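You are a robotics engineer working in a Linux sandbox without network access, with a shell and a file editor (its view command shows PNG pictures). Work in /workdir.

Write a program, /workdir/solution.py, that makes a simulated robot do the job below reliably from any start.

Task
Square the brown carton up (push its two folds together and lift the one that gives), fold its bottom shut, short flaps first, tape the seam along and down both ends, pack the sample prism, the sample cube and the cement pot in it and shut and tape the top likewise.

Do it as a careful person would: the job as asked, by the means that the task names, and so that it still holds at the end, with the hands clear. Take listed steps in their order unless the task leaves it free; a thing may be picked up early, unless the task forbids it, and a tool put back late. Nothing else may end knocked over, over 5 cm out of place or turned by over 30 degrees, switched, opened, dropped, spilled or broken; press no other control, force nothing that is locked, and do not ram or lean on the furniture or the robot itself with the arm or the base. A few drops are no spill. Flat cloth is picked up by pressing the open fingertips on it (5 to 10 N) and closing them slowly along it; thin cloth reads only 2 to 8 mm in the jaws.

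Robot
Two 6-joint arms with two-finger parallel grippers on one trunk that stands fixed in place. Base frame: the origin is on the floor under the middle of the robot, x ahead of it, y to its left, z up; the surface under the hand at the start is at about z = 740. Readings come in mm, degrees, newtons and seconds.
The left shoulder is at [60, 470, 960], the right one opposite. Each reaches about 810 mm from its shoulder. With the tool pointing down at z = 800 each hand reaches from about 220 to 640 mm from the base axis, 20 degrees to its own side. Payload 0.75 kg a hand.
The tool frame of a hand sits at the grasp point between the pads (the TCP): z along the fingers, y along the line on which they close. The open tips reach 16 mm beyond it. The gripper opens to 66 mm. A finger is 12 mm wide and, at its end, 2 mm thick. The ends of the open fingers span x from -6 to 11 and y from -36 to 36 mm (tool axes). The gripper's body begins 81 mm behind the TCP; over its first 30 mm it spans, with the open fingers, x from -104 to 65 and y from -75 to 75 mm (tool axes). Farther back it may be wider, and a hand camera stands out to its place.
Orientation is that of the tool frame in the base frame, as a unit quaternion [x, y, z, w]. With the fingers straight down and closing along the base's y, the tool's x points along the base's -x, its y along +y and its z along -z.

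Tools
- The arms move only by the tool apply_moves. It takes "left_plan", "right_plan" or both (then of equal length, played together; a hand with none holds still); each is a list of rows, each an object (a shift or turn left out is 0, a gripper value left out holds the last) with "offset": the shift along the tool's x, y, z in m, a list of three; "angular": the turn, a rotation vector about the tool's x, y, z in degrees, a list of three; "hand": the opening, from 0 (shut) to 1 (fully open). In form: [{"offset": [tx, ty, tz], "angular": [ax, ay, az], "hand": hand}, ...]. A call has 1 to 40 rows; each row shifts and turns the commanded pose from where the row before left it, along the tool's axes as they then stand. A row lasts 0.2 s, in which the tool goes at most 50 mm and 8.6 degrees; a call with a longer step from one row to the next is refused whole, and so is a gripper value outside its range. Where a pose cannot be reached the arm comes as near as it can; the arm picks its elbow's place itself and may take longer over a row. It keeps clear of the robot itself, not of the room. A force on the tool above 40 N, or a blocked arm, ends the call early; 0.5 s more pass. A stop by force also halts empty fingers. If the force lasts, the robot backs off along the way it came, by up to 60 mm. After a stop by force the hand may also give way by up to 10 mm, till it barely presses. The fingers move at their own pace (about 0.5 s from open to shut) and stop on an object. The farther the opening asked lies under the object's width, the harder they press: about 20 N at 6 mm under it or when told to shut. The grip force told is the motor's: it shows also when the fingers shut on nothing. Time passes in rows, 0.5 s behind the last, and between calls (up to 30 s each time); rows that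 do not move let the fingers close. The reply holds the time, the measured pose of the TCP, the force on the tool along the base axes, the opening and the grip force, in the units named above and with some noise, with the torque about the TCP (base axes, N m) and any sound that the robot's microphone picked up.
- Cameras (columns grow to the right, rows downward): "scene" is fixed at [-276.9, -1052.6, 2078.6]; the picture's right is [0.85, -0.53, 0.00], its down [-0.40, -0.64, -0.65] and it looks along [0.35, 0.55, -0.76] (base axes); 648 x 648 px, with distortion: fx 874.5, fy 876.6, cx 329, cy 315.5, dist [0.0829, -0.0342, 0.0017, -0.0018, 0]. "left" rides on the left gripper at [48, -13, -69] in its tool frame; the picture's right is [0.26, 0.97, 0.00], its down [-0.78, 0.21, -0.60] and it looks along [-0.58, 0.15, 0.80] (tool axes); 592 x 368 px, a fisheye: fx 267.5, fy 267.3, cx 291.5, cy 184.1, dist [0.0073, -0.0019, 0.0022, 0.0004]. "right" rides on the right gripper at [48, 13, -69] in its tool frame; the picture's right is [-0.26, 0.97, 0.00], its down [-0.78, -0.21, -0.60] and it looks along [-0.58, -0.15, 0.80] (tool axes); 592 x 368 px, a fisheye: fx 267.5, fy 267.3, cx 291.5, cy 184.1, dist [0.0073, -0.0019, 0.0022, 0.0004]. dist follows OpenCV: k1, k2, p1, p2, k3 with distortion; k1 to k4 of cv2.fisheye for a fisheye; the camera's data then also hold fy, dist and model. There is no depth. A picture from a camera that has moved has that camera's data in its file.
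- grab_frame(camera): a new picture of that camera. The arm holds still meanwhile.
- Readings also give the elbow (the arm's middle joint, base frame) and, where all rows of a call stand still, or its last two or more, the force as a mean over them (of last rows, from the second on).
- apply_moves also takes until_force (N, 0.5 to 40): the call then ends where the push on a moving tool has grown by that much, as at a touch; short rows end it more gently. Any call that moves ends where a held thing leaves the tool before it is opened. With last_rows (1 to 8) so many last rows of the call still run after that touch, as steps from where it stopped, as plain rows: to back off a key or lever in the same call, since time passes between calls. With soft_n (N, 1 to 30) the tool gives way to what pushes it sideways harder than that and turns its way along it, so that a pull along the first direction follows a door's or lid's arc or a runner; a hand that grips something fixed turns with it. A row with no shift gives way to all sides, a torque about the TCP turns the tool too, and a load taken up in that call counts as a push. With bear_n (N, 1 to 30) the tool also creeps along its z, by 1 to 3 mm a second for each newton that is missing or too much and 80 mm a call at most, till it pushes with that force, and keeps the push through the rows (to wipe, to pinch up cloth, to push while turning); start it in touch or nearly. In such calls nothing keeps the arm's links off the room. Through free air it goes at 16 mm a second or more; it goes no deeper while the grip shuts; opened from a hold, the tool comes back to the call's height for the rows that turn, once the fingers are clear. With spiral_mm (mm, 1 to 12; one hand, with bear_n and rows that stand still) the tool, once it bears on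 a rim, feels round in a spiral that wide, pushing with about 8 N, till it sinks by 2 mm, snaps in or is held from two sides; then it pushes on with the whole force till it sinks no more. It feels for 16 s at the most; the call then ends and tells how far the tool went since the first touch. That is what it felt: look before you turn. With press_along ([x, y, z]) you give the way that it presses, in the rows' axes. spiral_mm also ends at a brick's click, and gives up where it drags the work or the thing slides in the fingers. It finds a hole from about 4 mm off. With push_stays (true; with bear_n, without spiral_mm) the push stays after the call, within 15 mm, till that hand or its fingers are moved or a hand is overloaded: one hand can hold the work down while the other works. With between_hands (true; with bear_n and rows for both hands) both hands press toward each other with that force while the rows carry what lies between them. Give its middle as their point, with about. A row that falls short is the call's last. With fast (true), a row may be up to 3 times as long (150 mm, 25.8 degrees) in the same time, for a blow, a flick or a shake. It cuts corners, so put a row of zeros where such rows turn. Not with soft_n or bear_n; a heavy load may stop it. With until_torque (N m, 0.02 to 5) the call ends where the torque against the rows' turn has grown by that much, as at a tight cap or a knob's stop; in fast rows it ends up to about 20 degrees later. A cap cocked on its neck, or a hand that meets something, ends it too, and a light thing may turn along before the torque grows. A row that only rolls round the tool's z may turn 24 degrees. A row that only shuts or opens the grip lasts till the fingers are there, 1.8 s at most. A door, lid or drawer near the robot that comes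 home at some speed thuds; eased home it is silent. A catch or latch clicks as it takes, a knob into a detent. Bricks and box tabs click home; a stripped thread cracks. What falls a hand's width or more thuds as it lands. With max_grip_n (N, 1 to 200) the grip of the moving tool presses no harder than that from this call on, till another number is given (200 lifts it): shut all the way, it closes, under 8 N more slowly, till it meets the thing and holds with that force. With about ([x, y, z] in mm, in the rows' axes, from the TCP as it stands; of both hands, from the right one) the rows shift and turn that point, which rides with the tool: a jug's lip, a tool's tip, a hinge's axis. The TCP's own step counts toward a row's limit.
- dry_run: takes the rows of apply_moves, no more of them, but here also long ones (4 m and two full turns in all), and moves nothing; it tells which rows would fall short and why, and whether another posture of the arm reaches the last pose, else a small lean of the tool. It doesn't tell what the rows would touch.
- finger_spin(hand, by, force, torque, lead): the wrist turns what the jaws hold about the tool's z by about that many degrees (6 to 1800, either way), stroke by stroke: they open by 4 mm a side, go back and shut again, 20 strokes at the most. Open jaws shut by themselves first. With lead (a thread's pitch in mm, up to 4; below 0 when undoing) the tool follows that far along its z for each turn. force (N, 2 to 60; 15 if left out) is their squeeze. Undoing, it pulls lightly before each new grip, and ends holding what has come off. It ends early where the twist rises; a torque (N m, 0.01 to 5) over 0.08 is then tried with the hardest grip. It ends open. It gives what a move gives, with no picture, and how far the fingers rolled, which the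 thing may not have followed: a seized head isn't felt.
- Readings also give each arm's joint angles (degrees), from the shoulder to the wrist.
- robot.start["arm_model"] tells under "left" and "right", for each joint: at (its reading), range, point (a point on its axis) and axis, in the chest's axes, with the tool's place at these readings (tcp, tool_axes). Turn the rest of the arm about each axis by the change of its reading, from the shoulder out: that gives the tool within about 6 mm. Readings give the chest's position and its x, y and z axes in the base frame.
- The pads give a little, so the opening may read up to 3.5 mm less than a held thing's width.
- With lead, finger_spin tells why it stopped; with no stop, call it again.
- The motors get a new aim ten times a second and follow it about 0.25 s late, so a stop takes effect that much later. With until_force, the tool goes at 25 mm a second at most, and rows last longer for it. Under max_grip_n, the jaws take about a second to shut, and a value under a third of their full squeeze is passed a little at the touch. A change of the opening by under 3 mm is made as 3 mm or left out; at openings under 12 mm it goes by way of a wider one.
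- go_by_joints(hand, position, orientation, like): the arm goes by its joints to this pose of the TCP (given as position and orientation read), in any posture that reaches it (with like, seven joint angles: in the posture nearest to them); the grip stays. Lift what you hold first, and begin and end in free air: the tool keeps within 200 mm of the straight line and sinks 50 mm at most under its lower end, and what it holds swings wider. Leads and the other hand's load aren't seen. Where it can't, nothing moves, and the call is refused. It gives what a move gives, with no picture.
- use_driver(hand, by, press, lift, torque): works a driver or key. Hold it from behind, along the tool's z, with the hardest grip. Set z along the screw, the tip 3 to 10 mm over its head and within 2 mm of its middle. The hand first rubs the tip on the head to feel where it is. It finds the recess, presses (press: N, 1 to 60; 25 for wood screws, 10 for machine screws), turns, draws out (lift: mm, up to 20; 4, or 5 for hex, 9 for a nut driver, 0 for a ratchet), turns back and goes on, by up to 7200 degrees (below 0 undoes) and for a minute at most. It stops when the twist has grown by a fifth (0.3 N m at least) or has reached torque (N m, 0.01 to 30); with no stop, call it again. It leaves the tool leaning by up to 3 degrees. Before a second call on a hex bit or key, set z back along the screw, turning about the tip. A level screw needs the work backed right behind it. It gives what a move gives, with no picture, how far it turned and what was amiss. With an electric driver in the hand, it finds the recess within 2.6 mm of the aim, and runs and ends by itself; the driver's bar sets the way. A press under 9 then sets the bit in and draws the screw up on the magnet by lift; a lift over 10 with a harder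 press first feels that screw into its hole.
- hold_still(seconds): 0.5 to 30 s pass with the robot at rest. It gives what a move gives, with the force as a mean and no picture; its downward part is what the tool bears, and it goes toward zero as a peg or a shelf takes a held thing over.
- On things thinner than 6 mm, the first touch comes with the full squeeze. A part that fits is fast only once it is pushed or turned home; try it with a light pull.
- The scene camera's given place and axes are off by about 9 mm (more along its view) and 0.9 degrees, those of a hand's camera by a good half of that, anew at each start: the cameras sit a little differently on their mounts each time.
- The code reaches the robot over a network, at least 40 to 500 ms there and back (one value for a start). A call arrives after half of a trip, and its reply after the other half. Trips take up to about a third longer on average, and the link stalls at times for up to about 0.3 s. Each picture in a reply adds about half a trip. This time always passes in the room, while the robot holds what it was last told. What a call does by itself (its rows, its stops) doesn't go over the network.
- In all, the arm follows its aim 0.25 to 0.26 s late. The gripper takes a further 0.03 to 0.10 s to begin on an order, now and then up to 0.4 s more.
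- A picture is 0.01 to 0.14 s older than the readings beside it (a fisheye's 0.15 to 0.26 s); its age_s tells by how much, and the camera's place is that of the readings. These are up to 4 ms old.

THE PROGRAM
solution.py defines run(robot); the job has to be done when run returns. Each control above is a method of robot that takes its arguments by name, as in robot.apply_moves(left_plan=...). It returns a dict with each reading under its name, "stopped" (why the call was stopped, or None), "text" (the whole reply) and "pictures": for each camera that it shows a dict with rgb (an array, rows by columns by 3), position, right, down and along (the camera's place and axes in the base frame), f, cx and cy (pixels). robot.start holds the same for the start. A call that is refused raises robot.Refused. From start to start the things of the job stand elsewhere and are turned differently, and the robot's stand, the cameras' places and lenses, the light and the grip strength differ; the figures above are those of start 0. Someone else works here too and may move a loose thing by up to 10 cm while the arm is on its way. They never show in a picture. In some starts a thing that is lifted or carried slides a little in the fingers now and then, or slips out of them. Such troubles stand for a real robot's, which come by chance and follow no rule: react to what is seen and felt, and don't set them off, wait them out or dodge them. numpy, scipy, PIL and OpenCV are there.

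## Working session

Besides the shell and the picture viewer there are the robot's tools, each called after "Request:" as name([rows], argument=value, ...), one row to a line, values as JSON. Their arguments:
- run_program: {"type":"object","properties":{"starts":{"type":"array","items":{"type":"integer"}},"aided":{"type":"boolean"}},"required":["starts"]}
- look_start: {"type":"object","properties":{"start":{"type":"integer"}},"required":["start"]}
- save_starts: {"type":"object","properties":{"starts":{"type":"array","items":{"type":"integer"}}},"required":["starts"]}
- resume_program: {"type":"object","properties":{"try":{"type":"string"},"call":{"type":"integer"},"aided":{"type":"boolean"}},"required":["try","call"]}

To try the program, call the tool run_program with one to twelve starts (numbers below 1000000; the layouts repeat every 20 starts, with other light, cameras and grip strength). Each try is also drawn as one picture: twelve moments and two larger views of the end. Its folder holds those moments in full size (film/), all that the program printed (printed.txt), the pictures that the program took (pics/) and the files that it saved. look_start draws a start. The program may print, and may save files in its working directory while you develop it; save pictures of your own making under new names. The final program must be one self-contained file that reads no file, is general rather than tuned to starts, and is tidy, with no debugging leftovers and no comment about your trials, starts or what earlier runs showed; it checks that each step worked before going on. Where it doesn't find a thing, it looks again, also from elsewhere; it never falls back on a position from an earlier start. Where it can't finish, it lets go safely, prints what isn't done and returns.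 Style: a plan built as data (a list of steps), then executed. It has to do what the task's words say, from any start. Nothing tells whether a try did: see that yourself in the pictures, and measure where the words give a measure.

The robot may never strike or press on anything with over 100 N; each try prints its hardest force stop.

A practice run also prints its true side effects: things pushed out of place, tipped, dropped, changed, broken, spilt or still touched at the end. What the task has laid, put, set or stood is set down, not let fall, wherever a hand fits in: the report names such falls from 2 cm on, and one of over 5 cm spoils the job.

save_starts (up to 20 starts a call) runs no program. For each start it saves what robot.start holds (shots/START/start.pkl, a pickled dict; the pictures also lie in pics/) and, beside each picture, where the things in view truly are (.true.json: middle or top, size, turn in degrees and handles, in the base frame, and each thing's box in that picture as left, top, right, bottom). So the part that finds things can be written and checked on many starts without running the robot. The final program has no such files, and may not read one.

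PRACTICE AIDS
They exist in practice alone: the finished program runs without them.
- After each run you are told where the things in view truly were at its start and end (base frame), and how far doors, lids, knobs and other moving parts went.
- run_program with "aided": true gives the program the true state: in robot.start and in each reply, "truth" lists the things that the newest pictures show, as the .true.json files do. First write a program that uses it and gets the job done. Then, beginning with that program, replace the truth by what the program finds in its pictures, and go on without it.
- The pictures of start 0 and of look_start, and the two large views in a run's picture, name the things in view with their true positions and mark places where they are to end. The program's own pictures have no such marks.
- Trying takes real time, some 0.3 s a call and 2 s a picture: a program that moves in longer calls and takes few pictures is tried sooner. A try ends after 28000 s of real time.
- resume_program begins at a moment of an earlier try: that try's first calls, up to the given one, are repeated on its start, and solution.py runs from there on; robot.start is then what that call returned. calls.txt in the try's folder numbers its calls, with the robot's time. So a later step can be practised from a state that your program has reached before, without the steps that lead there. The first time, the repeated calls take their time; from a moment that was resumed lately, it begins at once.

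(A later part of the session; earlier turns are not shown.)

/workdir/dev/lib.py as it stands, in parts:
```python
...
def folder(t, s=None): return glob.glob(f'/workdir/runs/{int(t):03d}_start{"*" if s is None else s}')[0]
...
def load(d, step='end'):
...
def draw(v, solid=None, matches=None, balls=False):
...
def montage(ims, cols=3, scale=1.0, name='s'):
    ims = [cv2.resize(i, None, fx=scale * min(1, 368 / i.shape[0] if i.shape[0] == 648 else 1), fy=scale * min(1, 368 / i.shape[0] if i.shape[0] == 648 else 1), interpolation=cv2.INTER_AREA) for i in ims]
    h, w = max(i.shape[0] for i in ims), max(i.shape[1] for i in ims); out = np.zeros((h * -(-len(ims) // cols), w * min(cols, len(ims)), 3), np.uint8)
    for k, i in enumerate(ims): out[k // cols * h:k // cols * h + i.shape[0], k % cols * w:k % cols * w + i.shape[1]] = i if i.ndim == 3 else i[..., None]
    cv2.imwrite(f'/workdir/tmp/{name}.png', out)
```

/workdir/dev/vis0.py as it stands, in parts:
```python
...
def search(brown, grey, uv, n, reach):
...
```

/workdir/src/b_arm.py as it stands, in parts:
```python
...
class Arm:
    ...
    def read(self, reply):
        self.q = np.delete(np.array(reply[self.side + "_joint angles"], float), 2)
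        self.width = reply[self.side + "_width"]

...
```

```bash
cd /workdir && sed -n 95,289p src/c_vision.py; cat dev/lib.py; cat dev/build
```

```text
        self.frames, self.halves, self.tints = np.array(frames), np.array(halves, float), np.array(tints)

    def __add__(self, other):
        return Solid([*self.frames, *other.frames], [*self.halves, *other.halves], [*self.tints, *other.tints])

    def at(self, T):
        return Solid(T @ self.frames, self.halves, self.tints)

    def bounds(self, T):
        """The box round this solid when it is at T."""
        reach = (np.abs(self.frames[:, :3, :3]) @ self.halves[..., None])[..., 0]
        low, high = (self.frames[:, :3, 3] - reach).min(0), (self.frames[:, :3, 3] + reach).max(0)
        return T @ pose((low + high) / 2), (high - low) / 2

    def points(self, box, local):
        return np.einsum("nij,nj->ni", self.frames[box, :3, :3], local * self.halves[box]) + self.frames[box, :3, 3]

    def edge_points(self, step):
        """Points along the boxes' edges: each one's box, its place there (from -1 to 1) and its edge's axis."""
        found = []
        for box, half in enumerate(self.halves):
            for axis in range(3):
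                count = int(2 * half[axis] / step + 0.4)
                along = (np.arange(count) + 0.5) / max(count, 1) * 2 - 1
                for corner in itertools.product((-1, 1), repeat=2):
                    local = np.insert(np.tile(vec(*corner), (count, 1)), axis, along, axis=1)
                    found.append(np.column_stack([[box] * count, local, [axis] * count]))
        found = np.vstack(found)
        return found[:, 0].astype(int), found[:, 1:4], found[:, 4].astype(int)

    def cast(self, origin, rays):
        """Distance to, and number of, the first box that each ray meets."""
        R = self.frames[:, :3, :3]
        start = np.einsum("bij,bi->bj", R, origin - self.frames[:, :3, 3])[:, None]
        way = rays @ R + 1e-12
        a, b = (-self.halves[:, None] - start) / way, (self.halves[:, None] - start) / way
        enter, leave = np.minimum(a, b).max(2), np.maximum(a, b).min(2)
        enter = np.where((enter <= leave) & (enter > 0), enter, np.inf)
        return enter.min(0), enter.argmin(0)


def block(centre, half, tint, yaw=0):
    return Solid([level(*centre, yaw)], [half], [tint])


def drum(centre, radius, half_height, tint, strips=12):
    half = (radius * cosd(90 / strips) * 1.004, radius * sind(90 / strips) * 1.004, half_height)
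    return Solid([level(*centre, 180 * i / strips) for i in range(strips)], [half] * strips, [tint] * strips)


Outline = namedtuple("Outline", "box local uv normal")


def pick(outline, which):
    return Outline(*(field[which] for field in outline))


def outline_in(view, solid, step=8):
    """The edge points at which a tint ends in the picture (of grey things, all in sight), with their normals."""
    box, local, axis = solid.edge_points(step)
    points = solid.points(box, local)
    uv = view.project(points)
    tangent = unit(view.project(points + solid.frames[box, :3, axis]) - uv)
    line = Outline(box, local, uv, np.column_stack([-tangent[:, 1], tangent[:, 0]]))
    depth, origin = norm(points - view.T[:3, 3]), view.T[:3, 3]
    keep = view.sees(points) & (solid.cast(origin, unit(points - origin))[0] > depth - 1) & (solid.tints[box] != "")
    line = pick(line, keep)

    def own(pixels):
        distance, hit = solid.cast(origin, view.rays(line.uv + pixels * line.normal))
        return np.isfinite(distance) & (solid.tints[hit] == solid.tints[line.box])

    ahead, behind = ~own(0.2) & ~own(4) & own(-2), ~own(-0.2) & ~own(-4) & own(2)
    line.normal[behind] *= -1
    return pick(line, (ahead ^ behind) | (solid.tints[line.box] == "grey"))


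def steps_across(view, solid, line, uv, width):
    """How much each outline point's tint falls across pixels uv (..., points, 2); 0 by the dark robot."""
    fall = np.zeros(uv.shape[:-1])
    for tint in set(solid.tints[line.box]):
        own = solid.tints[line.box] == tint
        inner, outer = (uv[..., own, :] + s * width * line.normal[own] for s in (-1, 1))
        step = view.sample(tint, inner) - view.sample(tint, outer)
        if tint == "grey":
            step = 2 * np.abs(step)
        lit = view.sample("light", uv[..., own, :] + (width + 2) * line.normal[own]) > 0.36
        fall[..., own] = step * (lit | (tint in ("orange", "blue", "red")))
    return fall * view.framed(uv)


def match_edges(view, solid, reach, step=8):
    """The outline points that have an edge within reach, moved onto it; and how many were sought."""
    line = outline_in(view, solid, step)
    offsets = span(reach + 0.5, 0.5)
    fall = steps_across(view, solid, line, line.uv + offsets[:, None, None] * line.normal, 1.5)
    best = np.argmax(fall * (1 - 0.3 * np.abs(offsets) / reach)[:, None], 0)
    inner = np.clip(best, 1, len(offsets) - 2)
    a, b, c = (fall[inner + k, np.arange(len(best))] for k in (-1, 0, 1))
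    offset = offsets[inner] + 0.5 * np.clip((a - c) / (2 * (a - 2 * b + c) - 1e-9), -1, 1)
    found = (b > 0.05) & (a > 0) & (c > 0) & (best == inner)
    sought = view.sample("light", line.uv + 3.5 * line.normal) > 0.36
    return pick(line._replace(uv=line.uv + offset[:, None] * line.normal), found), int((found | sought).sum())


def sweep(views, solid, moves, spacing=0):
    """Of many rigid moves of a solid, `spacing` apart, the one that lays its outline best on the pictures."""
    score = np.zeros(len(moves))
    for view in views:
        width = max(3.5, 0.8 * spacing * view.focal[0] / norm(solid.frames[:, :3, 3].mean(0) - view.T[:3, 3]))
        line = outline_in(view, solid)
        line = pick(line, slice(None, None, 1 + len(line.box) // 90))
        uv = view.project(apply(moves, solid.points(line.box, line.local)))
        score += np.clip(steps_across(view, solid, line, uv, width), -0.05, 0.13).sum(1)
    return moves[np.argmax(score)]


Fit = namedtuple("Fit", "x share count matches")


def fit(views, shape, sigma, reaches=(9, 6, 4, 3), step=8, slack=0):
    """The parameters x that lay shape(x) on the pictures' edges, and the share of its outline that then fits.

    In close pictures, `slack` millimetres count as one pixel."""
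    x, sigma = np.zeros(len(sigma)), np.asarray(sigma, float)
    centres = shape(x).frames[:, :3, 3]
    scales = [np.clip(slack * view.focal[0] / np.percentile(norm(centres - view.T[:3, 3]), 25), 1, 3) for view in views]

    def misses(x):
        solid = shape(x)
        return np.concatenate([((view.project(solid.points(m.box, m.local)) - m.uv) * m.normal).sum(1) / scale
                               for view, m, scale in zip(views, matches, scales)])

    for reach in reaches:
        matches, sought = zip(*(match_edges(view, shape(x), round(reach * scale), step) for view, scale in zip(views, scales)))
        x = robust_fit(misses, x, sigma, max(1.0, reach / 3))
    count = int((np.abs(misses(x)) < 1.6).sum())
    return Fit(x, count / max(sum(sought), 1), count, matches)


class TopView:
    """Pictures laid flat on a level plane: rows run along x, columns along y."""

    def __init__(self, x_range, y_range, cell):
        self.cell, self.xs, self.ys = cell, np.arange(*x_range, cell), np.arange(*y_range, cell)

    def lay(self, view, name, z):
        """A tint on the plane at height z, and where the view really shows that plane."""
        points = np.stack(np.meshgrid(self.xs, self.ys, [z], indexing="ij"), -1)[:, :, 0]
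        uv = view.project(points)
        coarse = view.sees(points[::3, ::3]).repeat(3, 0).repeat(3, 1)[:len(self.xs), :len(self.ys)]
        return view.sample(name, uv), coarse & view.framed(uv) & (view.sample("light", uv) > 0.25)

    def votes(self, views, name, z, threshold):
        """From -1 to 1: how surely the plane at z has a tint above a threshold."""
        total, weight = 0, 0
        for view in views:
            tint, shown = self.lay(view, name, z)
            total, weight = total + shown * np.clip((tint - threshold) / 0.04, -1, 1), weight + shown
        return (total / (weight + 0.5)).astype(np.float32)

    def median(self, views, name, z):
        """A tint on the plane at z, less each view's own median, as most views show it; 0 where none does."""
        layers = [np.ma.array(tint, mask=~shown) for tint, shown in (self.lay(view, name, z) for view in views)]
        return np.ma.median(np.ma.array([layer - np.ma.median(layer) for layer in layers]), 0).filled(0).astype(np.float32)

    def kernel(self, yaw, size, weigh):
        """weigh(u, v) on cells round the middle, in axes turned by yaw."""
        x, y = np.meshgrid(span(size, self.cell), span(size, self.cell), indexing="ij")
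        return weigh(x * cosd(yaw) + y * sind(yaw), y * cosd(yaw) - x * sind(yaw)).astype(np.float32)

    def respond(self, image, yaw, size, weigh):
        return cv2.filter2D(image, -1, self.kernel(yaw, size, weigh), borderType=cv2.BORDER_CONSTANT)

    def peaks(self, yaws, score_at, count=1):
        """Score, x, y and yaw of the highest separate points of the maps score_at(yaw)."""
        scores = np.array([score_at(yaw) for yaw in yaws])
        top, found = scores.max(0), []
        for _ in range(count):
            i, j = np.unravel_index(np.argmax(top), top.shape)
            found.append((float(top[i, j]), self.xs[i], self.ys[j], yaws[np.argmax(scores[:, i, j])]))
            top[np.hypot(self.xs[:, None] - self.xs[i], self.ys - self.ys[j]) < 30] = -np.inf
        return found


def rectangle(u, v, half_u, half_v):
    return (np.abs(u) <= half_u) & (np.abs(v) <= half_v)


def contrast(inside, around):
    """A kernel that gives 1 where all inside votes yes and all around votes no."""
    around = around & ~inside
    return 0.5 * inside / inside.sum() - 0.5 * around / around.sum()


"""exec this: the program's names, plus loaders for the views of a try"""
import glob, os, json, pickle
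exec(''.join(open(f).read() for f in sorted(glob.glob('/workdir/src/[a-z]_*.py'))) + open('/workdir/dev/patch.py').read())
def log(*a): print(*[round(float(x), 2) if isinstance(x, (float, np.floating)) else x for x in a]) if VERBOSE[0] else None
VERBOSE = [True]
def folder(t, s=None): return glob.glob(f'/workdir/runs/{int(t):03d}_start{"*" if s is None else s}')[0]
class NoRobot:
    class Refused(Exception): pass
    start = pickle.load(open('/workdir/shots/0/start.pkl', 'rb'))
def load(d, step='end'):
    D = pickle.load(open(d + '/dev.pkl', 'rb')); job = Job(NoRobot)
    restore(job, pickle.loads([s for s in D['states'] if s[0].startswith(step)][-1][2]))
    files = sorted(glob.glob(d + '/pics/*.png'), key=lambda f: int(os.path.basename(f).split('_')[0]))
    files = files[len(files) - len(D['views']):]; views = []
    for e, f in zip(D['views'], files):
        assert e['camera'] in os.path.basename(f), (e['camera'], f)
        v = View.__new__(View); vars(v).update(e); v.tints = {}; v.rgb = cv2.imread(f)[:, :, ::-1].copy(); views.append(v)
    return job, views
def draw(v, solid=None, matches=None, balls=False):
    im = v.rgb[:, :, ::-1].copy()
    if solid is not None:
        for p in outline_in(v, solid, 5).uv: cv2.circle(im, tuple(np.round(p * 4).astype(int)), 3, (0, 255, 0), -1, cv2.LINE_AA, 2)
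    if matches is not None:
        for p in matches.uv: cv2.circle(im, tuple(np.round(p).astype(int)), 1, (0, 0, 255), -1)
    if balls:
        g = grid(range(6, im.shape[1], 8), range(6, im.shape[0], 8)); s = v.sees(v.T[:3, 3] + v.rays(g) * 1500)
        for p in g[~s]: cv2.circle(im, tuple(p.astype(int)), 1, (255, 0, 255), -1)
    cv2.putText(im, f'{v.n} {v.camera[0]}', (4, 16), 0, .5, (0, 255, 255), 1)
    return im
def montage(ims, cols=3, scale=1.0, name='s'):
    ims = [cv2.resize(i, None, fx=scale * min(1, 368 / i.shape[0] if i.shape[0] == 648 else 1), fy=scale * min(1, 368 / i.shape[0] if i.shape[0] == 648 else 1), interpolation=cv2.INTER_AREA) for i in ims]
    h, w = max(i.shape[0] for i in ims), max(i.shape[1] for i in ims); out = np.zeros((h * -(-len(ims) // cols), w * min(cols, len(ims)), 3), np.uint8)
    for k, i in enumerate(ims): out[k // cols * h:k // cols * h + i.shape[0], k % cols * w:k % cols * w + i.shape[1]] = i if i.ndim == 3 else i[..., None]
    cv2.imwrite(f'/workdir/tmp/{name}.png', out)
#!/usr/bin/env python3
"""build [final] [from TRY[:START] STEP] [until STEP] [extra FILE]"""
import sys, glob, os, pickle, re
os.chdir('/workdir'); a = sys.argv[1:]
src = ''.join(open(f).read() for f in sorted(glob.glob('src/[a-z]_*.py')))
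if 'final' in a: src = ''.join(l for l in src.splitlines(True) if not l.rstrip().endswith('#dev'))
else:
    src += open('dev/patch.py').read()
    if 'extra' in a: src += open('dev/' + a[a.index('extra') + 1]).read()
    if 'from' in a:
        t, step = a[a.index('from') + 1:][:2]; t = t.split(':')
        d = glob.glob(f'runs/{int(t[0]):03d}_start{t[1] if len(t) > 1 else "*"}')[0]
        s = [s for s in pickle.load(open(d + '/dev.pkl', 'rb'))['states'] if s[0].startswith(step)][-1]
        name = a[a.index('as') + 1] if 'as' in a else s[0]
        src += f'RESUME = {(name, s[1], s[2])!r}\n'; print(d, 'call', s[1], s[0])
    if 'until' in a: src += f"UNTIL = [s.name for s in PLAN if s.name.startswith({a[a.index('until') + 1]!r})][0]\n"
compile(src, 'solution.py', 'exec'); open('solution.py', 'w').write(src)
```

```bash
cd /workdir && cat /tmp/g.py; cat dev/gun_eval.py; cat dev/patch.py; cat dev/sub.py
```

```text
exec(open('/workdir/dev/gun_eval.py').read().split("if __name__")[0])
SEAT = vec(22.5, 0, 0, -80, 28, 0)
def gun_hold(seat):
    pivot, rock, side, along, across, twist = np.moveaxis(seat, -1, 0)
    R = spin(1, pivot - 90) @ spin(2, rock) @ spin(0, twist)
    return pose(PINCH_POINT + side[..., None] * Y, R) @ pose(-np.stack([along, np.full_like(along, HANDLE[1]), across], -1))
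def fit_seat(views, tool, seat, spans, sigma):
    views[0].hiding=np.zeros((0,4))
    seats = seat + grid(*spans)
    holds = tool @ gun_hold(seats); guess = tool @ gun_hold(seat); moves = holds @ inv(guess)
    best = sweep(views, GUN.at(guess), moves, 1.5)
    seat = seats[np.argmin(np.abs(moves-best).sum((1,2)))]
    found = fit(views, lambda x: GUN.at(tool @ gun_hold(seat + x)), sigma, step=5, slack=SLACK)
    return seat + found.x, found
SLACK=float(sys.argv[1])
for d in sorted(glob.glob('runs/083_start[18]*')+glob.glob('runs/079_start[16]')):
    if d.endswith('12'): continue
    for ep in episodes(d):
        out=[]; seat=None; t0=time.time()
        for v in ep:
            tool=v.tools['right']; tp=atand(v.true[0,0],v.true[2,0]); tr=np.degrees(np.arcsin(v.true[1,0]))
            if v.scene is not None and len(out)<2:
                seat,f=fit_seat([pix(v),pix(v.scene)],tool,SEAT,(span(12,2),span(6,1),span(4,1),span(12,4),(0,),(0,)),(4,4,2,4,3,1)); base=seat; first=f
            elif seat is not None:
                s,f=fit_seat([pix(v)],tool,seat*(1,0,0,0,0,0)+base*(0,0,1,1,1,1),(span(6,1),span(9,1),(0,),(0,),(0,),(0,)),(3,4,.5,.5,.5,.3)); seat=s
            else: continue
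            e=apply(gun_hold(seat),ROLLER)-apply(v.true,ROLLER)
            out.append((seat[0]-tp,seat[1]-tr,f.share,f.count,*e)); v.rgb=None; v.tints={}
        o=np.array(out)
        if len(o)>3: print(os.path.basename(d),len(o),'base',np.round(base,1),round(first.share,2),'piv',np.round([o[1,0],np.median(o[2:,0]),o[2:,0].std(),np.abs(o[2:,0]-o[1,0]).max()],1),'rock',np.round([np.median(o[:,1]),np.abs(o[:,1]).max()],1),'share',np.round(np.percentile(o[:,2],[0,50]),2),int(o[:,3].min()),round((time.time()-t0)/len(o),2))
exec(open('/workdir/dev/lib.py').read()); VERBOSE[0]=False
import sys, time
def getviews(d):
    D = pickle.load(open(d + '/dev.pkl', 'rb'))
    files = sorted(glob.glob(d + '/pics/*.png'), key=lambda f: int(os.path.basename(f).split('_')[0])); files = files[len(files) - len(D['views']):]
    for e,f in zip(D['views'],files):
        if e['step'].startswith(('take gun','tape')):
            v = View.__new__(View); vars(v).update(e); v.tints = {}; v.file=f; yield v
def pix(v): v.rgb = cv2.imread(v.file)[:, :, ::-1].copy(); v.tints={}; return v
NOMINAL = pose(PINCH_POINT, spin(1, 23) @ np.column_stack([Z, -Y, X])) 
def episodes(d):
    ep=[]; vs=list(getviews(d))
    for i,v in enumerate(vs):
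        t=v.truth.get('blue tape gun')
        if v.camera!='right' or not t: continue
        if t['centre'][2]<800:
            if ep: yield ep
            ep=[]; continue
        v.true=true_hold(None,v.tools['right'],t); v.scene=vs[i+1] if i+1<len(vs) and vs[i+1].camera=='scene' and vs[i+1].n==v.n+1 else None
        if apply(inv(v.true),PINCH_POINT)[0]>-120 and abs(apply(inv(v.true),PINCH_POINT)[1]+17)<15: ep.append(v)
    if ep: yield ep
if __name__=='__main__':
    job,_=load(folder(83,8),'tape bottom'); print(job.seat)


# ---- development only
import pickle, traceback, time as _time
np.set_printoptions(precision=2, suppress=True, linewidth=220)
DEV = dict(n=0, truth={}, states=[], views=[], calls=[], out=None, clock=0)
def log(*a):
    if DEV['out'] is None: DEV['out'] = open('log.txt', 'w')
    print(f"[{DEV['n']}]", *[round(float(x), 2) if isinstance(x, (float, np.floating)) else x for x in a], file=DEV['out']); DEV['out'].flush()
def take_truth(reply):
    for t in reply.get('truth') or []: DEV['truth'][t['name'].replace('brown carton ', '')] = dict(t, time=DEV['n'])
def record(rig, control, r):
    DEV['n'] += 1; take_truth(r); DEV['clock'] = r.get('clock', DEV['clock'])
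    extra = {k: str(v)[:130] for k, v in r.items() if k not in ('text', 'truth', 'pictures', 'clock', 'taken', 'arm_model', 'stops so far') and not k.startswith(('left_', 'right_', 'chest', 'stopped in')) and 'allow a turn' not in k and v is not None}
    if extra: log('  !', extra)
    DEV['last'] = {k: v for k, v in r.items() if k not in ('pictures', 'truth')} if 'left_width' in r else DEV.get('last')
def keep_view(rig, view):
    view.n = DEV['n']
    DEV['views'].append({k: v for k, v in vars(view).items() if k not in ('rgb', 'tints')} | dict(truth=dict(DEV['truth']), step=DEV.get('step'), tools={s: a.tool() for s, a in rig.arms.items()}))
def true(name):
    t = DEV['truth'].get(name)
    return t and dict(t, age=DEV['n'] - t['time'])
def brief(name):
    t = true(name)
    return t and ' '.join(f'{k[:4]} {t[k]}' for k in ('centre', 'yaw', 'tilt', 'now') if k in t) + (f" OLD{t['age']}" if t['age'] else '')
def flaps(end):
    return [(lambda t: t and (str(int(t['now'])) + '?' * bool(t['age'])))(true(f'{w} {end} flap')) for w in ('front', 'right', 'back', 'left')]
def truth_place(name, place, found=None):
    log('  seen', name, place[:2, 3], yaw_of(place), found and (found.count, round(found.share, 2)), '| true', brief(name))
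def truth_hold(job, good):
    T = job.left.tool() @ job.holds['left'][1]; log('  held', good.name, apply(T, good.half[2] * Z), 'width', job.left.width, '| true', brief(good.name))
def truth_carton(c, found=None, reach=None, hands=''):
    near = c.solid.frames[0 if c.stance != 'upright' else 2, :3, 3]; w = true('right wall')
    log('  carton', c.stance, c.base[:2, 3], yaw_of(c.base), 'shear', c.shear, np.round(c.upper).astype(int), found and (reach, ''.join(h[0] for h in hands), found.count, round(found.share, 2)), 'front wall', np.round(near), '| true', brief('brown carton'), w and w['now'], *flaps('top' if c.stance == 'upright' else 'bottom'))
def state_of(job):
    keep = {k: v for k, v in vars(job).items() if k not in ('robot', 'arms', 'left', 'right')}
    return dict(job=dict(keep, carton=job.carton and tuple(job.carton), turning=job.turning and tuple(job.turning), holds={s: (getattr(g, 'name', g), H) for s, (g, H) in job.holds.items()}), arms={s: dict(vars(a)) for s, a in job.arms.items()}, n=DEV['n'], truth=DEV['truth'])
def restore(job, st):
    vars(job).update(st['job']); job.carton = job.carton and Carton(*job.carton); job.turning = job.turning and Carton(*job.turning); job.holds = {s: ({x.name: x for x in GOODS}.get(g, g), H) for s, (g, H) in job.holds.items()}; DEV['n'] = st['n']; DEV['truth'] = st['truth']
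    for s, a in job.arms.items(): vars(a).update(st['arms'][s])
def mark(job, name):
    DEV['states'].append((name, DEV['n'], pickle.dumps(state_of(job))))
def skip_step(job, number, step):
    DEV['job'] = job
    if 'RESUME' in globals() and not DEV.get('resumed'):
        if step.name != RESUME[0]: return True
        DEV['resumed'] = True; restore(job, pickle.loads(RESUME[2]))
    if DEV.get('stopped'): return True
    DEV['step'] = step.name; mark(job, step.name); log('=====', step.name, 'clock', int(DEV['clock']), 'cpu', int(_time.process_time()))
    if step.name == globals().get('UNTIL'): DEV['stopped'] = True; return True
_run = run
def run(robot):
    take_truth(robot.start)
    try: _run(robot)
    except Exception:
        log(traceback.format_exc()); print(traceback.format_exc()[-400:])
    if 'job' in DEV: mark(DEV['job'], 'end')
    log('end clock', int(DEV['clock']), 'cpu', int(_time.process_time()))
    pickle.dump({k: DEV[k] for k in ('states', 'views')}, open('dev.pkl', 'wb'))
def true_hold(job, T=None, g=None):
    """gun in the right tool, from the truth"""
    g = g or true('blue tape gun'); T = job.right.tool() if T is None else T; c = apply(inv(T), g['centre']); h = apply(inv(T), g['handles'][0])
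    d = c - h; gx = unit(d - Y * (d @ Y)); R = np.column_stack([gx, Y, np.cross(gx, Y)]) @ rot(Z, np.degrees(np.arcsin(d @ Y / 94.5) - np.arcsin(17 / 94.5)))
    return pose(c - R @ vec(0, 0, 29), R)
def hold_text(H):
    return f"pivot {atand(H[0, 0], H[2, 0]):.1f} inplane {np.degrees(np.arcsin(H[1, 0])):.1f} twist {np.degrees(np.arcsin(H[1, 2])):.1f} grip {apply(inv(H), PINCH_POINT)} roller {apply(H, ROLLER)}"
def truth_gun(job, found=None):
    log('  hold', hold_text(job.holds['right'][1]), found and (found.count, round(found.share, 2)), 'w', job.right.width, *(['| true', hold_text(true_hold(job)), true('blue tape gun')['age']] if true('blue tape gun') else []))
def truth_roller(job, w):
    G = job.right.tool() @ job.holds['right'][1]; p = apply(inv(job.carton.frame) @ G, ROLLER); H = job.holds['right'][1]
    t = true('blue tape gun'); q = t and apply(inv(job.carton.frame) @ job.right.tool() @ true_hold(job), ROLLER)
    log('  roll', w, 'at', np.round(p), 'pitch', round(atand(G[2, 0], -G[:3, 0] @ job.carton.along)), 'true', t and np.round(q), job.heard, brief('brown carton'), *flaps('top' if job.carton.stance == 'upright' else 'bottom')[::2])
def sub(f, a, b, n=1):
    f = '/workdir/src/' + f if '/' not in f else f
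    s = open(f).read(); assert s.count(a) == n, (f, a, s.count(a)); open(f, 'w').write(s.replace(a, b))
```

```bash
cd /workdir && cat > dev/tape_tab.py <<'E'
import re,glob,sys,os
for d in sorted(sum([glob.glob(f'/workdir/runs/{p}') for p in sys.argv[1:]],[])):
    if not os.path.exists(d+'/log.txt'): continue
    rows=[];piv=None
    def flush():
        if len(rows)>8:
            print(os.path.basename(d),'side',' '.join(f'{r[0]:3.0f}' for r in rows)); print(' '*len(os.path.basename(d)),'piv ',' '.join(f'{r[1]:3.0f}' for r in rows)); print(' '*len(os.path.basename(d)),'snd ',' '.join(f'{r[2]:>3}' for r in rows))
        rows.clear()
    last=''
    for l in open(d+'/log.txt'):
        if '=====' in l: flush()
        m=re.search(r'\| true pivot (\S+)',l)
        if m: piv=float(m[1])
        m=re.search(r'roll \(.*true \[ *(\S+) +(\S+) +(\S+) *\] (\[.*?\]|set\(\)|\{.*?\})',l)
        if m:
            h=''.join(w[0] for w in re.findall(r"'(\w+)'",m[4])); new=h[len(last):] if h.startswith(last) else h; last=h
            rows.append((float(m[2]),piv,new[-3:] or '.'))
    flush()
E
python3 dev/tape_tab.py '083_*' '079_*'
```

```text
079_start0 side   4   2   5   3   8   8   9   3   6   7   6   7   4   1   0   1   2   0   2   0   7   7   7   9   8  10  11  11  12  11  10  11  11  13  11  11
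           piv   23  23  23  23  23  22  21  21  22  24  25  24  24  24  23  23  23  24  24  24  23  23  23  22  23  23  23  23  23  23  23  23  23  22  22  22
           snd    .   .   .   .   .   r   .   r   r   r   r   r   r   r   r   r   r  rr  rr   .   .   .   .   .   .   r   .   .   r   r   .   .   s   .   .   .
079_start1 side  12  11  11  11  14  12   9   6   7   9  11  10  10   6   1   1   3   4   2   3   6   6   9   8   8  11  15  14  12  14  12  13  11  14   9   8
           piv   19  19  19  19  19  18  18  19  19  22  22  22  21  20  20  21  20  20  20  20  20  19  19  19  20  19  19  19  20  19  19  19  19  19  19  19
           snd    .   .   .   .   .   r   .   r   r   r   .   r   .   r   r   r   r  rr   r   r   .   .   .   .   .   r   .   .   r   .   r   .   s   .   .   .
079_start1 side  11   7  12   9   7   5  -1  -6   8   8  10  10   9   5   5   4   4   6   5   5   7   8   9   7  10  12  12  14  17  17  17  17  17  16  11  11
           piv   22  22  22  22  23  23  23  23  25  24  24  24  23  23  22  22  23  22  22  22  22  22  22  22  22  21  22  22  22  21  21  21  21  22  21  21
           snd    .   .   .   .   .   r   .   r   r   .   .   .   .   r   r   r   r  rr  rr   .   .   .   .   .   r   .   .   .   r   r   . rsr   s   .   .   .
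079_start6 side   3   3   2   1   3   4  -1   5  12  11   9  11   6   2   2   5   2   3   1   4   7   6   7   8  13  15  15  14  15  15  15  13  18   7   9
           piv   23  23  23  23  22  22  22  22  21  22  23  22  22  22  22  22  22  22  22  22  21  21  21  21  20  20  20  21  20  21  21  21  21  21  21
           snd    .   .   .   .   r   .   r   r   .   .   r   .   r   r  rr   r  rr   r   r   .   .   .   .   .   r   .   r   .   r   .   .   s   .   .   .
079_start6 side   6   6   9   3   3   4   1  11   8  12   8   5   4   1   1   2   1   0   2   2   0   3   3  -0  -1   3   3   8  10  10   8  10  14   4   5
           piv   21  22  21  21  21  21  21  20  23  22  22  23  22  22  22  21  22  22  21  21  22  21  21  22  22  21  21  21  21  21  21  21  21  22  21
           snd    .   .   .   .   r   .   r   r   .   .   r   .   r   r  rr   r   r   r   .   r   .   .   .   .   .   .   r   r   r   .   .   s   .   .   .
083_start10 side  -1  -1   0  -1  -1  -2  -8  -2  -6  -4  -2  -2  -4  -5  -5  -4  -4  -5  -4  -2  -3  -1  -2  -3  -1   0   1   4   4   4   5   2   5   1  -0
            piv   22  22  22  21  22  21  21  25  25  25  25  23  22  22  22  22  22  22  22  21  22  21  22  22  22  21  21  21  21  21  21  21  21  21  21
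            snd    .   .   .   .   r   .   r  rr   .   .   .   .   r   r  rr   r  rr   r   .   .   .   .   .   r   .   .   .   r   .   r   .   s   .   .   .
083_start10 side  -2  -3  -1  -2  -5  -8  -9 -11  -2   2   3   2   1  -3  -5  -3  -2  -2  -2  -1  -7  -5  -5  -8  -4  -3  -1   4   5   7   7   5   7   7  -1  -1
            piv   23  23  23  23  24  24  24  23  25  24  24  24  24  23  23  22  22  22  23  22  24  24  23  24  24  23  23  23  23  23  23  23  22  23  23  23
            snd    .   .   .   .   .   r   .   r   r   .   .   r   .   r   r   r   r  rr  rr   .   .   .   .   .   r   .   .   .   r   r   .   .   s   .   .   .
083_start13 side   3   5   6   5   7   6   4   2   2   4   5   4   3   2  -2   0  -0   0   1  -1   2   3   3   1   3   5   8  10  12  10  10   9   8  12   6   7
            piv   21  21  21  21  21  20  20  20  20  23  23  23  22  21  22  21  21  21  21  22  22  21  21  21  21  20  20  20  20  20  20  20  21  20  20  20
            snd    .   .   .   .   .   r   .   r   r   r   .   r   .   r   r  rr  rr  rr  rr   .   .   .   .   .   .   r   .   .   r   r   .   .   s   .   .   .
083_start13 side   4   6   7   6   3  -2  -6  -8   1   6   8   5   5   5  -0   1   1   0   2  -1  -3  -2  -4  -1  -0   2   3   9  11  10   8   8   8  11   3   4
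            piv   21  21  21  21  22  22  22  22  22  23  22  24  22  21  22  21  21  22  21  22  22  22  22  22  22  21  21  21  21  22  22  22  22  21  21  21
            snd    .   .   .   .   .   r   .   r   r   r   .   r   .   r   r   r   r  rr   r   r   .   .   .   .   .   .   r   .   r   r   . rsr   s   .   .   .
083_start14 side   3   1   4   3   4   2  -2   3  20  21  17  18  16  16  16  17  17  19  20  21  19  20  19  21  21  22  24  25  25  27  25  24  24  20  20
            piv   23  24  24  23  23  23  23  23  21  21  21  20  19  19  19  19  19  19  18  19  18  18  18  19  19  19  18  18  18  18  18  19  19  19  18
            snd    .   .   .   .   r   .   r   r   .   .   .   .   .   .   s   .   .   .   .   .   .   .   .   .   .   .   .   .   .   .   .   .   .   .   .
083_start14 side   0   5   5  -1   4   1  -3   6   4   3   0   0  -4  -7  -4  -3  -3  -2  -2  -2  -1  -2  -2   1   5   6   9   9   9   9   8   7  10   2   2
            piv   24  23  23  24  23  24  23  24  26  26  26  25  24  24  24  24  24  24  24  24  24  24  24  24  23  24  24  24  24  24  24  24  24  24  24
            snd    .   .   .   .   r   .   r   r   .   .   .   .   r   r   r   r  rr   r   r   .   .   .   .   .   r   .   .   r   r   .   .   s   .   .   .
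083_start14 side   6   5   6   4   5   3   1   6   3   4   3   0  -2  -4  -4  -4  -1  -2   0   2   2   2   1   2   4   5  11  15  15  12  13  13  14   7   5
            piv   23  24  24  24  24  24  23  23  26  26  26  25  24  24  24  24  24  24  24  23  24  24  24  24  24  24  22  23  22  23  23  22  23  23  23
            snd    .   .   .   .   r   .   r   r   .   .   r   .   r   r   r   r  rr   r   r   .   .   .   .   .   .   .   r   r   .   r   .   s   .   .   .
083_start8 side   5   5   5   6   5   5   4   7   3   4   1   2  -2  -4  -2   1  -1   1   2   1  -0   3   4   6   8   9  13  14  12  12  10  12  14   7   9
           piv   24  24  24  24  24  24  23  23  26  27  27  26  25  25  25  25  26  25  25  26  26  26  25  25  24  24  24  24  24  24  25  24  24  24  24
           snd    .   .   .   .   r   .   r   r   .   .   r   .   .   r  rr   r  rr  rr   .   .   .   .   .   .   r   .   .   r   r   .   .   s   .   .   .
083_start8 side   6   6   8   7  10  13  -5  -5   1  10   9   5  11   8   7   6   7   9   7   8   7   7  10  11  12   8   5   4  10  14  17  19  23  25  25   9
           piv   21  22  21  21  21  22  22  21  21  22  21  21  21  22  21  21  22  21  22  21  22  22  22  23  23  22  23  23  23  23  24  24  23  23  23  20
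           snd    .   .   .   .   . rsr  sr   .  rr   .   .   .   r   r   r  rr   r  rr   r   r   .   .   .   .   .   .   .   r   .   .   .   .   .   .   .   s
```

```bash
cd /workdir && for s in 14 10; do grep -m 17 "  roll " runs/083_start$s/log.txt | cut -c1-110 | sed -n 4,17p; echo; done; grep -n "def move" -A42 src/b_arm.py
```

```text
[421]   roll (-136, 15, -86, 0, 0) at [-136.    1.   15.] pitch -80 true [-133.    3.   15.] [] cent [244.0, -
[424]   roll (-120, 15, -86, 5, 0) at [-134.    2.   12.] pitch -78 true [-131.    4.   12.] ['rip'] cent [244
[430]   roll (-122, 30, -82, 4, 0) at [-135.   -2.   28.] pitch -75 true [-131.    2.   27.] ['rip'] cent [244
[433]   roll (-122, 45, -76, 4, 0) at [-134.   -5.   45.] pitch -74 true [-130.   -2.   44.] ['rip', 'rip'] ce
[436]   roll (-124, 60, -70, 3, -1) at [-131.   -1.   62.] pitch -69 true [-127.    3.   61.] ['rip', 'rip', '
[439]   roll (-124, 71, -65, 2, -2) at [-96.   9.  70.] pitch -71 true [-93.  20.  70.] ['rip', 'rip', 'rip'] 
[442]   roll (-116, 73, -62, 3, 0) at [-104.   10.   71.] pitch -63 true [-100.   21.   70.] ['rip', 'rip', 'r
[445]   roll (-102, 69, -62, 3, 5) at [-98.   7.  71.] pitch -62 true [-94.  17.  69.] ['rip', 'rip', 'rip'] c
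[448]   roll (-85, 67, -62, 2, 9) at [-96.   2.  70.] pitch -59 true [-91.  18.  69.] ['rip', 'rip', 'rip'] ce
[451]   roll (-70, 67, -64, 1, 11) at [-82.  -2.  71.] pitch -60 true [-77.  16.  70.] ['rip', 'rip', 'rip'] c
[458]   roll (-40, 66, -62, 0, 11) at [-50.  -3.  70.] pitch -60 true [-45.  16.  70.] [] cent [244.0, -130.0,
[461]   roll (0, 66, -60, 0, 10) at [-9. -2. 70.] pitch -59 true [-3. 16. 70.] ['snap'] cent [244.0, -130.0, 8
[464]   roll (40, 66, -58, 0, 9) at [34. -1. 70.] pitch -57 true [40. 17. 70.] ['snap'] cent [244.0, -130.0, 8
[467]   roll (75, 67, -52, 0, 7) at [69. -1. 71.] pitch -51 true [74. 17. 70.] ['snap'] cent [244.0, -130.0, 8

[602]   roll (-136, 15, -86, 0, 0) at [-137.   -1.   18.] pitch -82 true [-134.   -1.   20.] [] cent [239.0, -
[605]   roll (-120, 15, -86, 5, 0) at [-136.    0.   16.] pitch -79 true [-129.   -1.   17.] ['rip'] cent [239
[611]   roll (-122, 30, -82, 4, 0) at [-138.   -3.   32.] pitch -77 true [-130.   -2.   34.] [] cent [238.0, -
[614]   roll (-122, 45, -76, 4, 0) at [-138.   -8.   46.] pitch -74 true [-131.   -8.   47.] ['rip'] cent [238
[617]   roll (-124, 60, -70, 3, -1) at [-96.  11.  69.] pitch -75 true [-92.  -2.  71.] ['rip', 'rip', 'rip'] 
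[620]   roll (-124, 71, -65, 2, -2) at [-116.    7.   75.] pitch -66 true [-112.   -6.   77.] ['rip', 'rip', '
[623]   roll (-116, 73, -62, 3, 0) at [-103.    8.   71.] pitch -63 true [-98.  -4.  72.] ['rip', 'rip', 'rip'
[626]   roll (-102, 69, -62, 3, 5) at [-92.  10.  69.] pitch -62 true [-86.  -2.  70.] ['rip', 'rip', 'rip'] c
[629]   roll (-85, 67, -62, 2, 9) at [-85.   6.  67.] pitch -61 true [-79.  -2.  69.] ['rip', 'rip', 'rip'] ce
[632]   roll (-70, 67, -64, 1, 11) at [-79.  -2.  68.] pitch -61 true [-71.  -4.  69.] ['rip', 'rip', 'rip', '
[639]   roll (-40, 66, -62, 0, 11) at [-53.  -5.  68.] pitch -59 true [-42.  -5.  68.] ['rip'] cent [238.0, -1
[642]   roll (0, 66, -60, 0, 10) at [-5. -4. 68.] pitch -59 true [ 6. -5. 68.] ['rip', 'rip', 'rip'] cent [238
[645]   roll (40, 66, -58, 0, 9) at [39. -3. 68.] pitch -58 true [48. -4. 68.] ['rip', 'rip', 'rip', 'rip'] ce
[648]   roll (75, 67, -52, 0, 7) at [73. -3. 69.] pitch -51 true [83. -4. 69.] ['rip', 'rip', 'rip', 'rip', 'r

256:    def move(self, speed=25, turn=5, rest=1, opening=None, **targets):
257-        """Straight moves through waypoints, each a pose or (pose, push); speeds are for one row."""
258-        legs = {side: [w if isinstance(w, tuple) else (w, NONE) for w in (way if isinstance(way, list) else [way])]
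259-                for side, way in targets.items()}
260-        paths = {side: [(self.arms[side].aim, self.arms[side].push)] for side in legs}
261-        for k in range(max(map(len, legs.values()))):
262-            starts = {side: (self.arms[side].tool(path[-1][0]), path[-1][1]) for side, path in paths.items()}
263-            ends = {side: way[min(k, len(way) - 1)] for side, way in legs.items()}
264-            rows = 1
265-            for side in legs:
266-                distance, angle = gap(starts[side][0], ends[side][0])
267-                strain = norm(ends[side][1] - starts[side][1])
268-                rows = max(rows, int(np.ceil(max((distance + strain) / speed, (distance + 7 * strain) / 36, angle / turn))))
269-            for side, path in paths.items():
270-                (A, f), (B, g) = starts[side], ends[side]
271-                for t in np.arange(1, rows + 1) / rows:
272-                    path.append((self.arms[side].nearest_joints(blend(A, B, t), path[-1][0]), f + t * (g - f)))
273-        self.play({side: path[1:] + path[-1:] * rest for side, path in paths.items()}, dict.fromkeys(legs, opening))
274-
275-    def shift(self, side, *steps, speed=20):
276-        """Moves a hand by one shift after another."""
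277-        T = self.arms[side].goal
278-        self.move(speed=speed, **{side: [shifted(T, by) for by in np.cumsum(steps, 0)]})
279-
280-    def settle(self, side, T, push=NONE, axes=(1, 1, 1)):
281-        """Brings a hand in free air onto a pose by its readings; gives the trim that this took."""
282-        trim = NONE
283-        for _ in range(4):
284-            self.move(speed=8, rest=2, **{side: (shifted(T, trim), push)})
285-            miss = (T[:3, 3] - self.arms[side].tool()[:3, 3]) * axes
286-            if norm(miss) < 0.8 or norm(miss) > 12:
287-                break
288-            trim = trim + 0.8 * miss
289-        return trim
290-
291-    def feel(self, side, T, push=NONE):
292-        """Lowers a hand in small steps onto what it should meet at pose T; gives by how much higher it meets it."""
293-        arm, lags = self.arms[side], []
294-        for above in range(10, -11, -2):
295-            self.move(speed=12, rest=2, **{side: (shifted(T, above * Z), push)})
296-            lags.append(arm.tool()[2, 3] - arm.goal[2, 3])
297-            if lags[-1] - min(lags) > 3:
298-                break
```

```bash
cd /workdir && ls -d runs/*_start3 runs/*_start9 | tail -8; grep -l "left the hand\|not seen in the hand" runs/*_start*/log.txt | tail; cat > /tmp/v.py <<'E'
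exec(open('/workdir/dev/lib.py').read())
job,views=load(folder(83,9))
vs=[v for v in views if v.n>385 and v.camera=='right']
for v in vs[:14]: print(v.n,v.step,v.truth.get('blue tape gun',{}).get('centre'),v.truth.get('blue tape gun',{}).get('tilt'),v.truth.get('blue tape gun',{}).get('yaw'),v.truth.get('blue tape gun',{}).get('handles'))
montage([draw(v) for v in vs[3:7]],2)
E
python3 /tmp/v.py; sed -n 1,22p src/b_arm.py
```

```text
runs/075_start3
runs/076_start3
runs/077_start3
runs/083_start9
runs/070_start11/log.txt
390 take gun [457.0, -499.0, 769.0] 0 1.0 [[363.0, -517.0, 769.0]]
407 take gun [379.0, -502.0, 767.0] 176 -48.0 [[329.0, -422.0, 761.0]]
410 take gun [379.0, -502.0, 767.0] 176 -48.0 [[329.0, -422.0, 761.0]]
414 take gun [379.0, -502.0, 767.0] 176 -48.0 [[329.0, -422.0, 761.0]]
417 take gun [379.0, -502.0, 767.0] 176 -48.0 [[329.0, -422.0, 761.0]]
421 take gun [379.0, -502.0, 767.0] 176 -48.0 [[329.0, -422.0, 761.0]]
424 take gun [379.0, -502.0, 767.0] 176 -48.0 [[329.0, -422.0, 761.0]]
431 take gun [379.0, -502.0, 767.0] 176 -48.0 [[329.0, -422.0, 761.0]]
434 take gun [379.0, -502.0, 767.0] 176 -48.0 [[329.0, -422.0, 761.0]]
438 take gun [379.0, -502.0, 767.0] 176 -48.0 [[329.0, -422.0, 761.0]]
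441 take gun [379.0, -502.0, 767.0] 176 -48.0 [[329.0, -422.0, 761.0]]
445 take gun [379.0, -502.0, 767.0] 176 -48.0 [[329.0, -422.0, 761.0]]
448 take gun [379.0, -502.0, 767.0] 176 -48.0 [[329.0, -422.0, 761.0]]
463 shut bottom [379.0, -502.0, 767.0] 176 -48.0 [[329.0, -422.0, 761.0]]
# ---------------------------------------------------------------------------------------- arms

SIDES = ("left", "right")
SIGN = {"left": -1, "right": 1}
UPPER_ARM, UPPER_BEND, FOREARM, HAND = 305.9, 11.25, 300.0, 199.7
REACH = 594.0                                           # of the wrist, from the shoulder
LIMITS = np.array([[-175, 175], [-104, 70], [2, 178], [-175, 175], [-105, 126], [-175, 175]], float)
HOME = vec(0, -20, 90, 0, 100, 0)
STIFFNESS = np.radians([60, 240, 200, 60, 125, 22])     # N m a degree
SAG = vec(0, 0.18, 0.11, 0.68, 0.26, 2.0)               # degrees a N m of the arm's own weight
FRICTION = vec(0.12, 0.12, 0.15, 0.13, 0.14, 0.18)      # degrees
LOADED_FRICTION = vec(0, 0.097, 0.056, 0, 0.25, 0)      # degrees a N m
# Spread of an arm's errors: six joint zeros, its stand's pose, its camera's pose.
ERROR_SPREAD = vec(2, 2, 2, 5, 2, 2, 4, 4, 4, 0.5, 0.5, 0.5, 6, 4, 6, 0.5, 0.5, 0.5)
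FINGERTIP = vec(2.5, 0, 16)
# Balls (x, y, z, radius) that cover a finger, from its pad outward, and the rest of the hand.
FINGER_BALLS = np.array([(3, 2, 12, 7), (4, 5, 1, 9), (7, 9, -12, 12), (10, 14, -29, 16), (12, 22, -52, 21),
                         (-7, 8, -27, 13), (-12, 13, -50, 19)], float)
HAND_BALLS = np.array([(0, 52, -102, 25), (0, -52, -102, 25), (0, 0, -108, 32), (-80, 0, -102, 28),
                       (-45, 0, -125, 26), (48, 0, -88, 24), (0, 0, -152, 38), (0, 0, -200, 38)], float)
PLATFORM_FRONT, PLATFORM_TOP = 172.0, 848.0             # of the slab that the arms stand on
PLATFORM = (pose((PLATFORM_FRONT - 290, 0, PLATFORM_TOP - 130)), vec(300, 640, 140))
```

View /workdir/tmp/s.png

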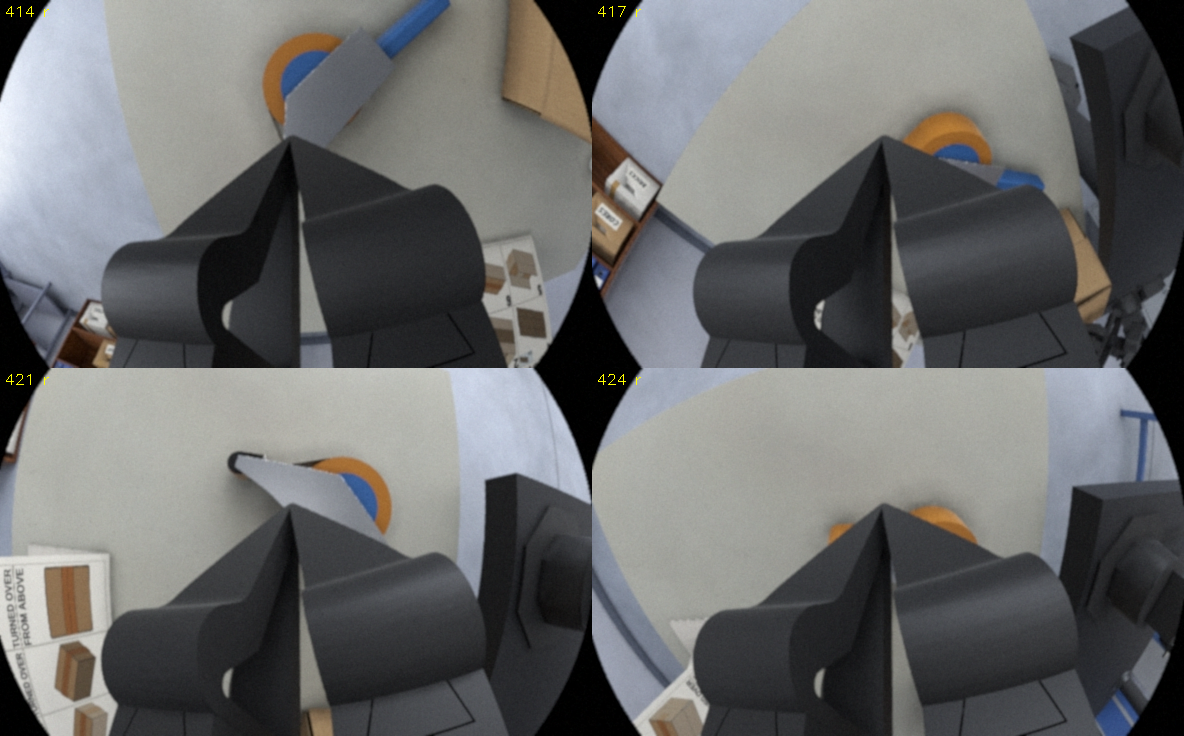

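```bash
cd /workdir && cat > /tmp/v.py <<'E'
exec(open('/workdir/dev/lib.py').read())
for t in (75,76,77):
    d=folder(t,3); D=pickle.load(open(d+'/dev.pkl','rb'))
    print(d,[(s[0],s[1]) for s in D['states']][-4:])
    last=None
    for v in D['views']:
        g=v['truth'].get('blue tape gun')
        k=g and (g['centre'],g.get('tilt'),g['yaw'],g['handles'],g.get('size'))
        if k!=last: print('  ',v['n'],v['camera'],k); last=k
E
python3 /tmp/v.py | cut -c1-200 | tail -20; grep -l "tilt" runs/*_start3/log.txt | head -3
```

```text
   491 right ([328.0, -150.0, 1098.0], 87, 91.0, [[331.0, -211.0, 1171.0]], [307.0, 125.0, 58.0])
   494 right ([332.0, -196.0, 1098.0], 87, 91.0, [[334.0, -260.0, 1168.0]], [307.0, 125.0, 58.0])
   497 right ([334.0, -249.0, 1094.0], 87, 92.0, [[338.0, -320.0, 1157.0]], [307.0, 125.0, 58.0])
   500 right ([337.0, -294.0, 1089.0], 86, 92.0, [[341.0, -371.0, 1145.0]], [307.0, 125.0, 58.0])
   503 right ([340.0, -322.0, 1080.0], 86, 92.0, [[344.0, -405.0, 1127.0]], [307.0, 125.0, 58.0])
   506 right ([341.0, -349.0, 1056.0], 88, 92.0, [[344.0, -424.0, 1115.0]], [307.0, 125.0, 58.0])
   509 right ([342.0, -348.0, 1072.0], 88, 92.0, [[346.0, -434.0, 1113.0]], [307.0, 125.0, 58.0])
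   512 right ([342.0, -353.0, 1069.0], 88, 92.0, [[346.0, -439.0, 1109.0]], [307.0, 125.0, 58.0])
   515 right ([343.0, -356.0, 1061.0], 87, 91.0, [[346.0, -442.0, 1101.0]], [307.0, 125.0, 58.0])
   518 right ([344.0, -351.0, 1060.0], 88, 91.0, [[347.0, -437.0, 1099.0]], [307.0, 125.0, 58.0])
   521 right ([345.0, -350.0, 1060.0], 87, 91.0, [[347.0, -436.0, 1100.0]], [307.0, 125.0, 58.0])
   524 right ([346.0, -349.0, 1060.0], 87, 90.0, [[348.0, -435.0, 1101.0]], [307.0, 125.0, 58.0])
   527 right ([346.0, -349.0, 1051.0], 87, 90.0, [[347.0, -435.0, 1092.0]], [307.0, 125.0, 58.0])
   530 right ([346.0, -348.0, 1040.0], 87, 90.0, [[347.0, -434.0, 1080.0]], [307.0, 125.0, 58.0])
   533 right ([346.0, -348.0, 1026.0], 87, 90.0, [[347.0, -434.0, 1066.0]], [307.0, 125.0, 58.0])
   536 right ([346.0, -349.0, 1011.0], 87, 90.0, [[348.0, -435.0, 1052.0]], [307.0, 125.0, 58.0])
   539 right ([345.0, -334.0, 1022.0], 87, 90.0, [[346.0, -416.0, 1071.0]], [307.0, 125.0, 58.0])
   542 right ([343.0, -316.0, 1030.0], 87, 89.0, [[344.0, -389.0, 1091.0]], [307.0, 125.0, 58.0])
   545 right ([343.0, -300.0, 1036.0], 87, 88.0, [[343.0, -365.0, 1106.0]], [307.0, 125.0, 58.0])
   548 right ([343.0, -348.0, 1026.0], 88, 91.0, [[345.0, -421.0, 1086.0]], [307.0, 125.0, 58.0])
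runs/075_start3/log.txt
runs/076_start3/log.txt
  File "/tmp/v.py", line 3, in <module>
    d=folder(t,3); D=pickle.load(open(d+'/dev.pkl','rb'))
                                 ~~~~^^^^^^^^^^^^^^^^^^^
FileNotFoundError: [Errno 2] No such file or directory: '/workdir/runs/077_start3/dev.pkl'
```

```bash
cd /workdir && ls -d runs/*_start3 | tr '\n' ' '; echo; cat > /tmp/v.py <<'E'
exec(open('/workdir/dev/lib.py').read())
for d in sorted(glob.glob('/workdir/runs/0[5-8]*')):
    if not os.path.exists(d+'/dev.pkl'): continue
    try: D=pickle.load(open(d+'/dev.pkl','rb'))
    except Exception as e: continue
    last=None
    for v in D['views']:
        g=v['truth'].get('blue tape gun')
        if not g or g['centre'][2]>830 or g.get('tilt',0)<8: continue
        k=(g['centre'],g.get('tilt'),g['yaw'],g['handles'])
        if k!=last: print(os.path.basename(d),v['n'],v['camera'],k); last=k
E
python3 /tmp/v.py | cut -c1-200 | tail -20
```

```text
runs/075_start3 runs/076_start3 runs/077_start3 
083_start9 404 scene ([379.0, -502.0, 767.0], 176, -48.0, [[329.0, -422.0, 761.0]])
```

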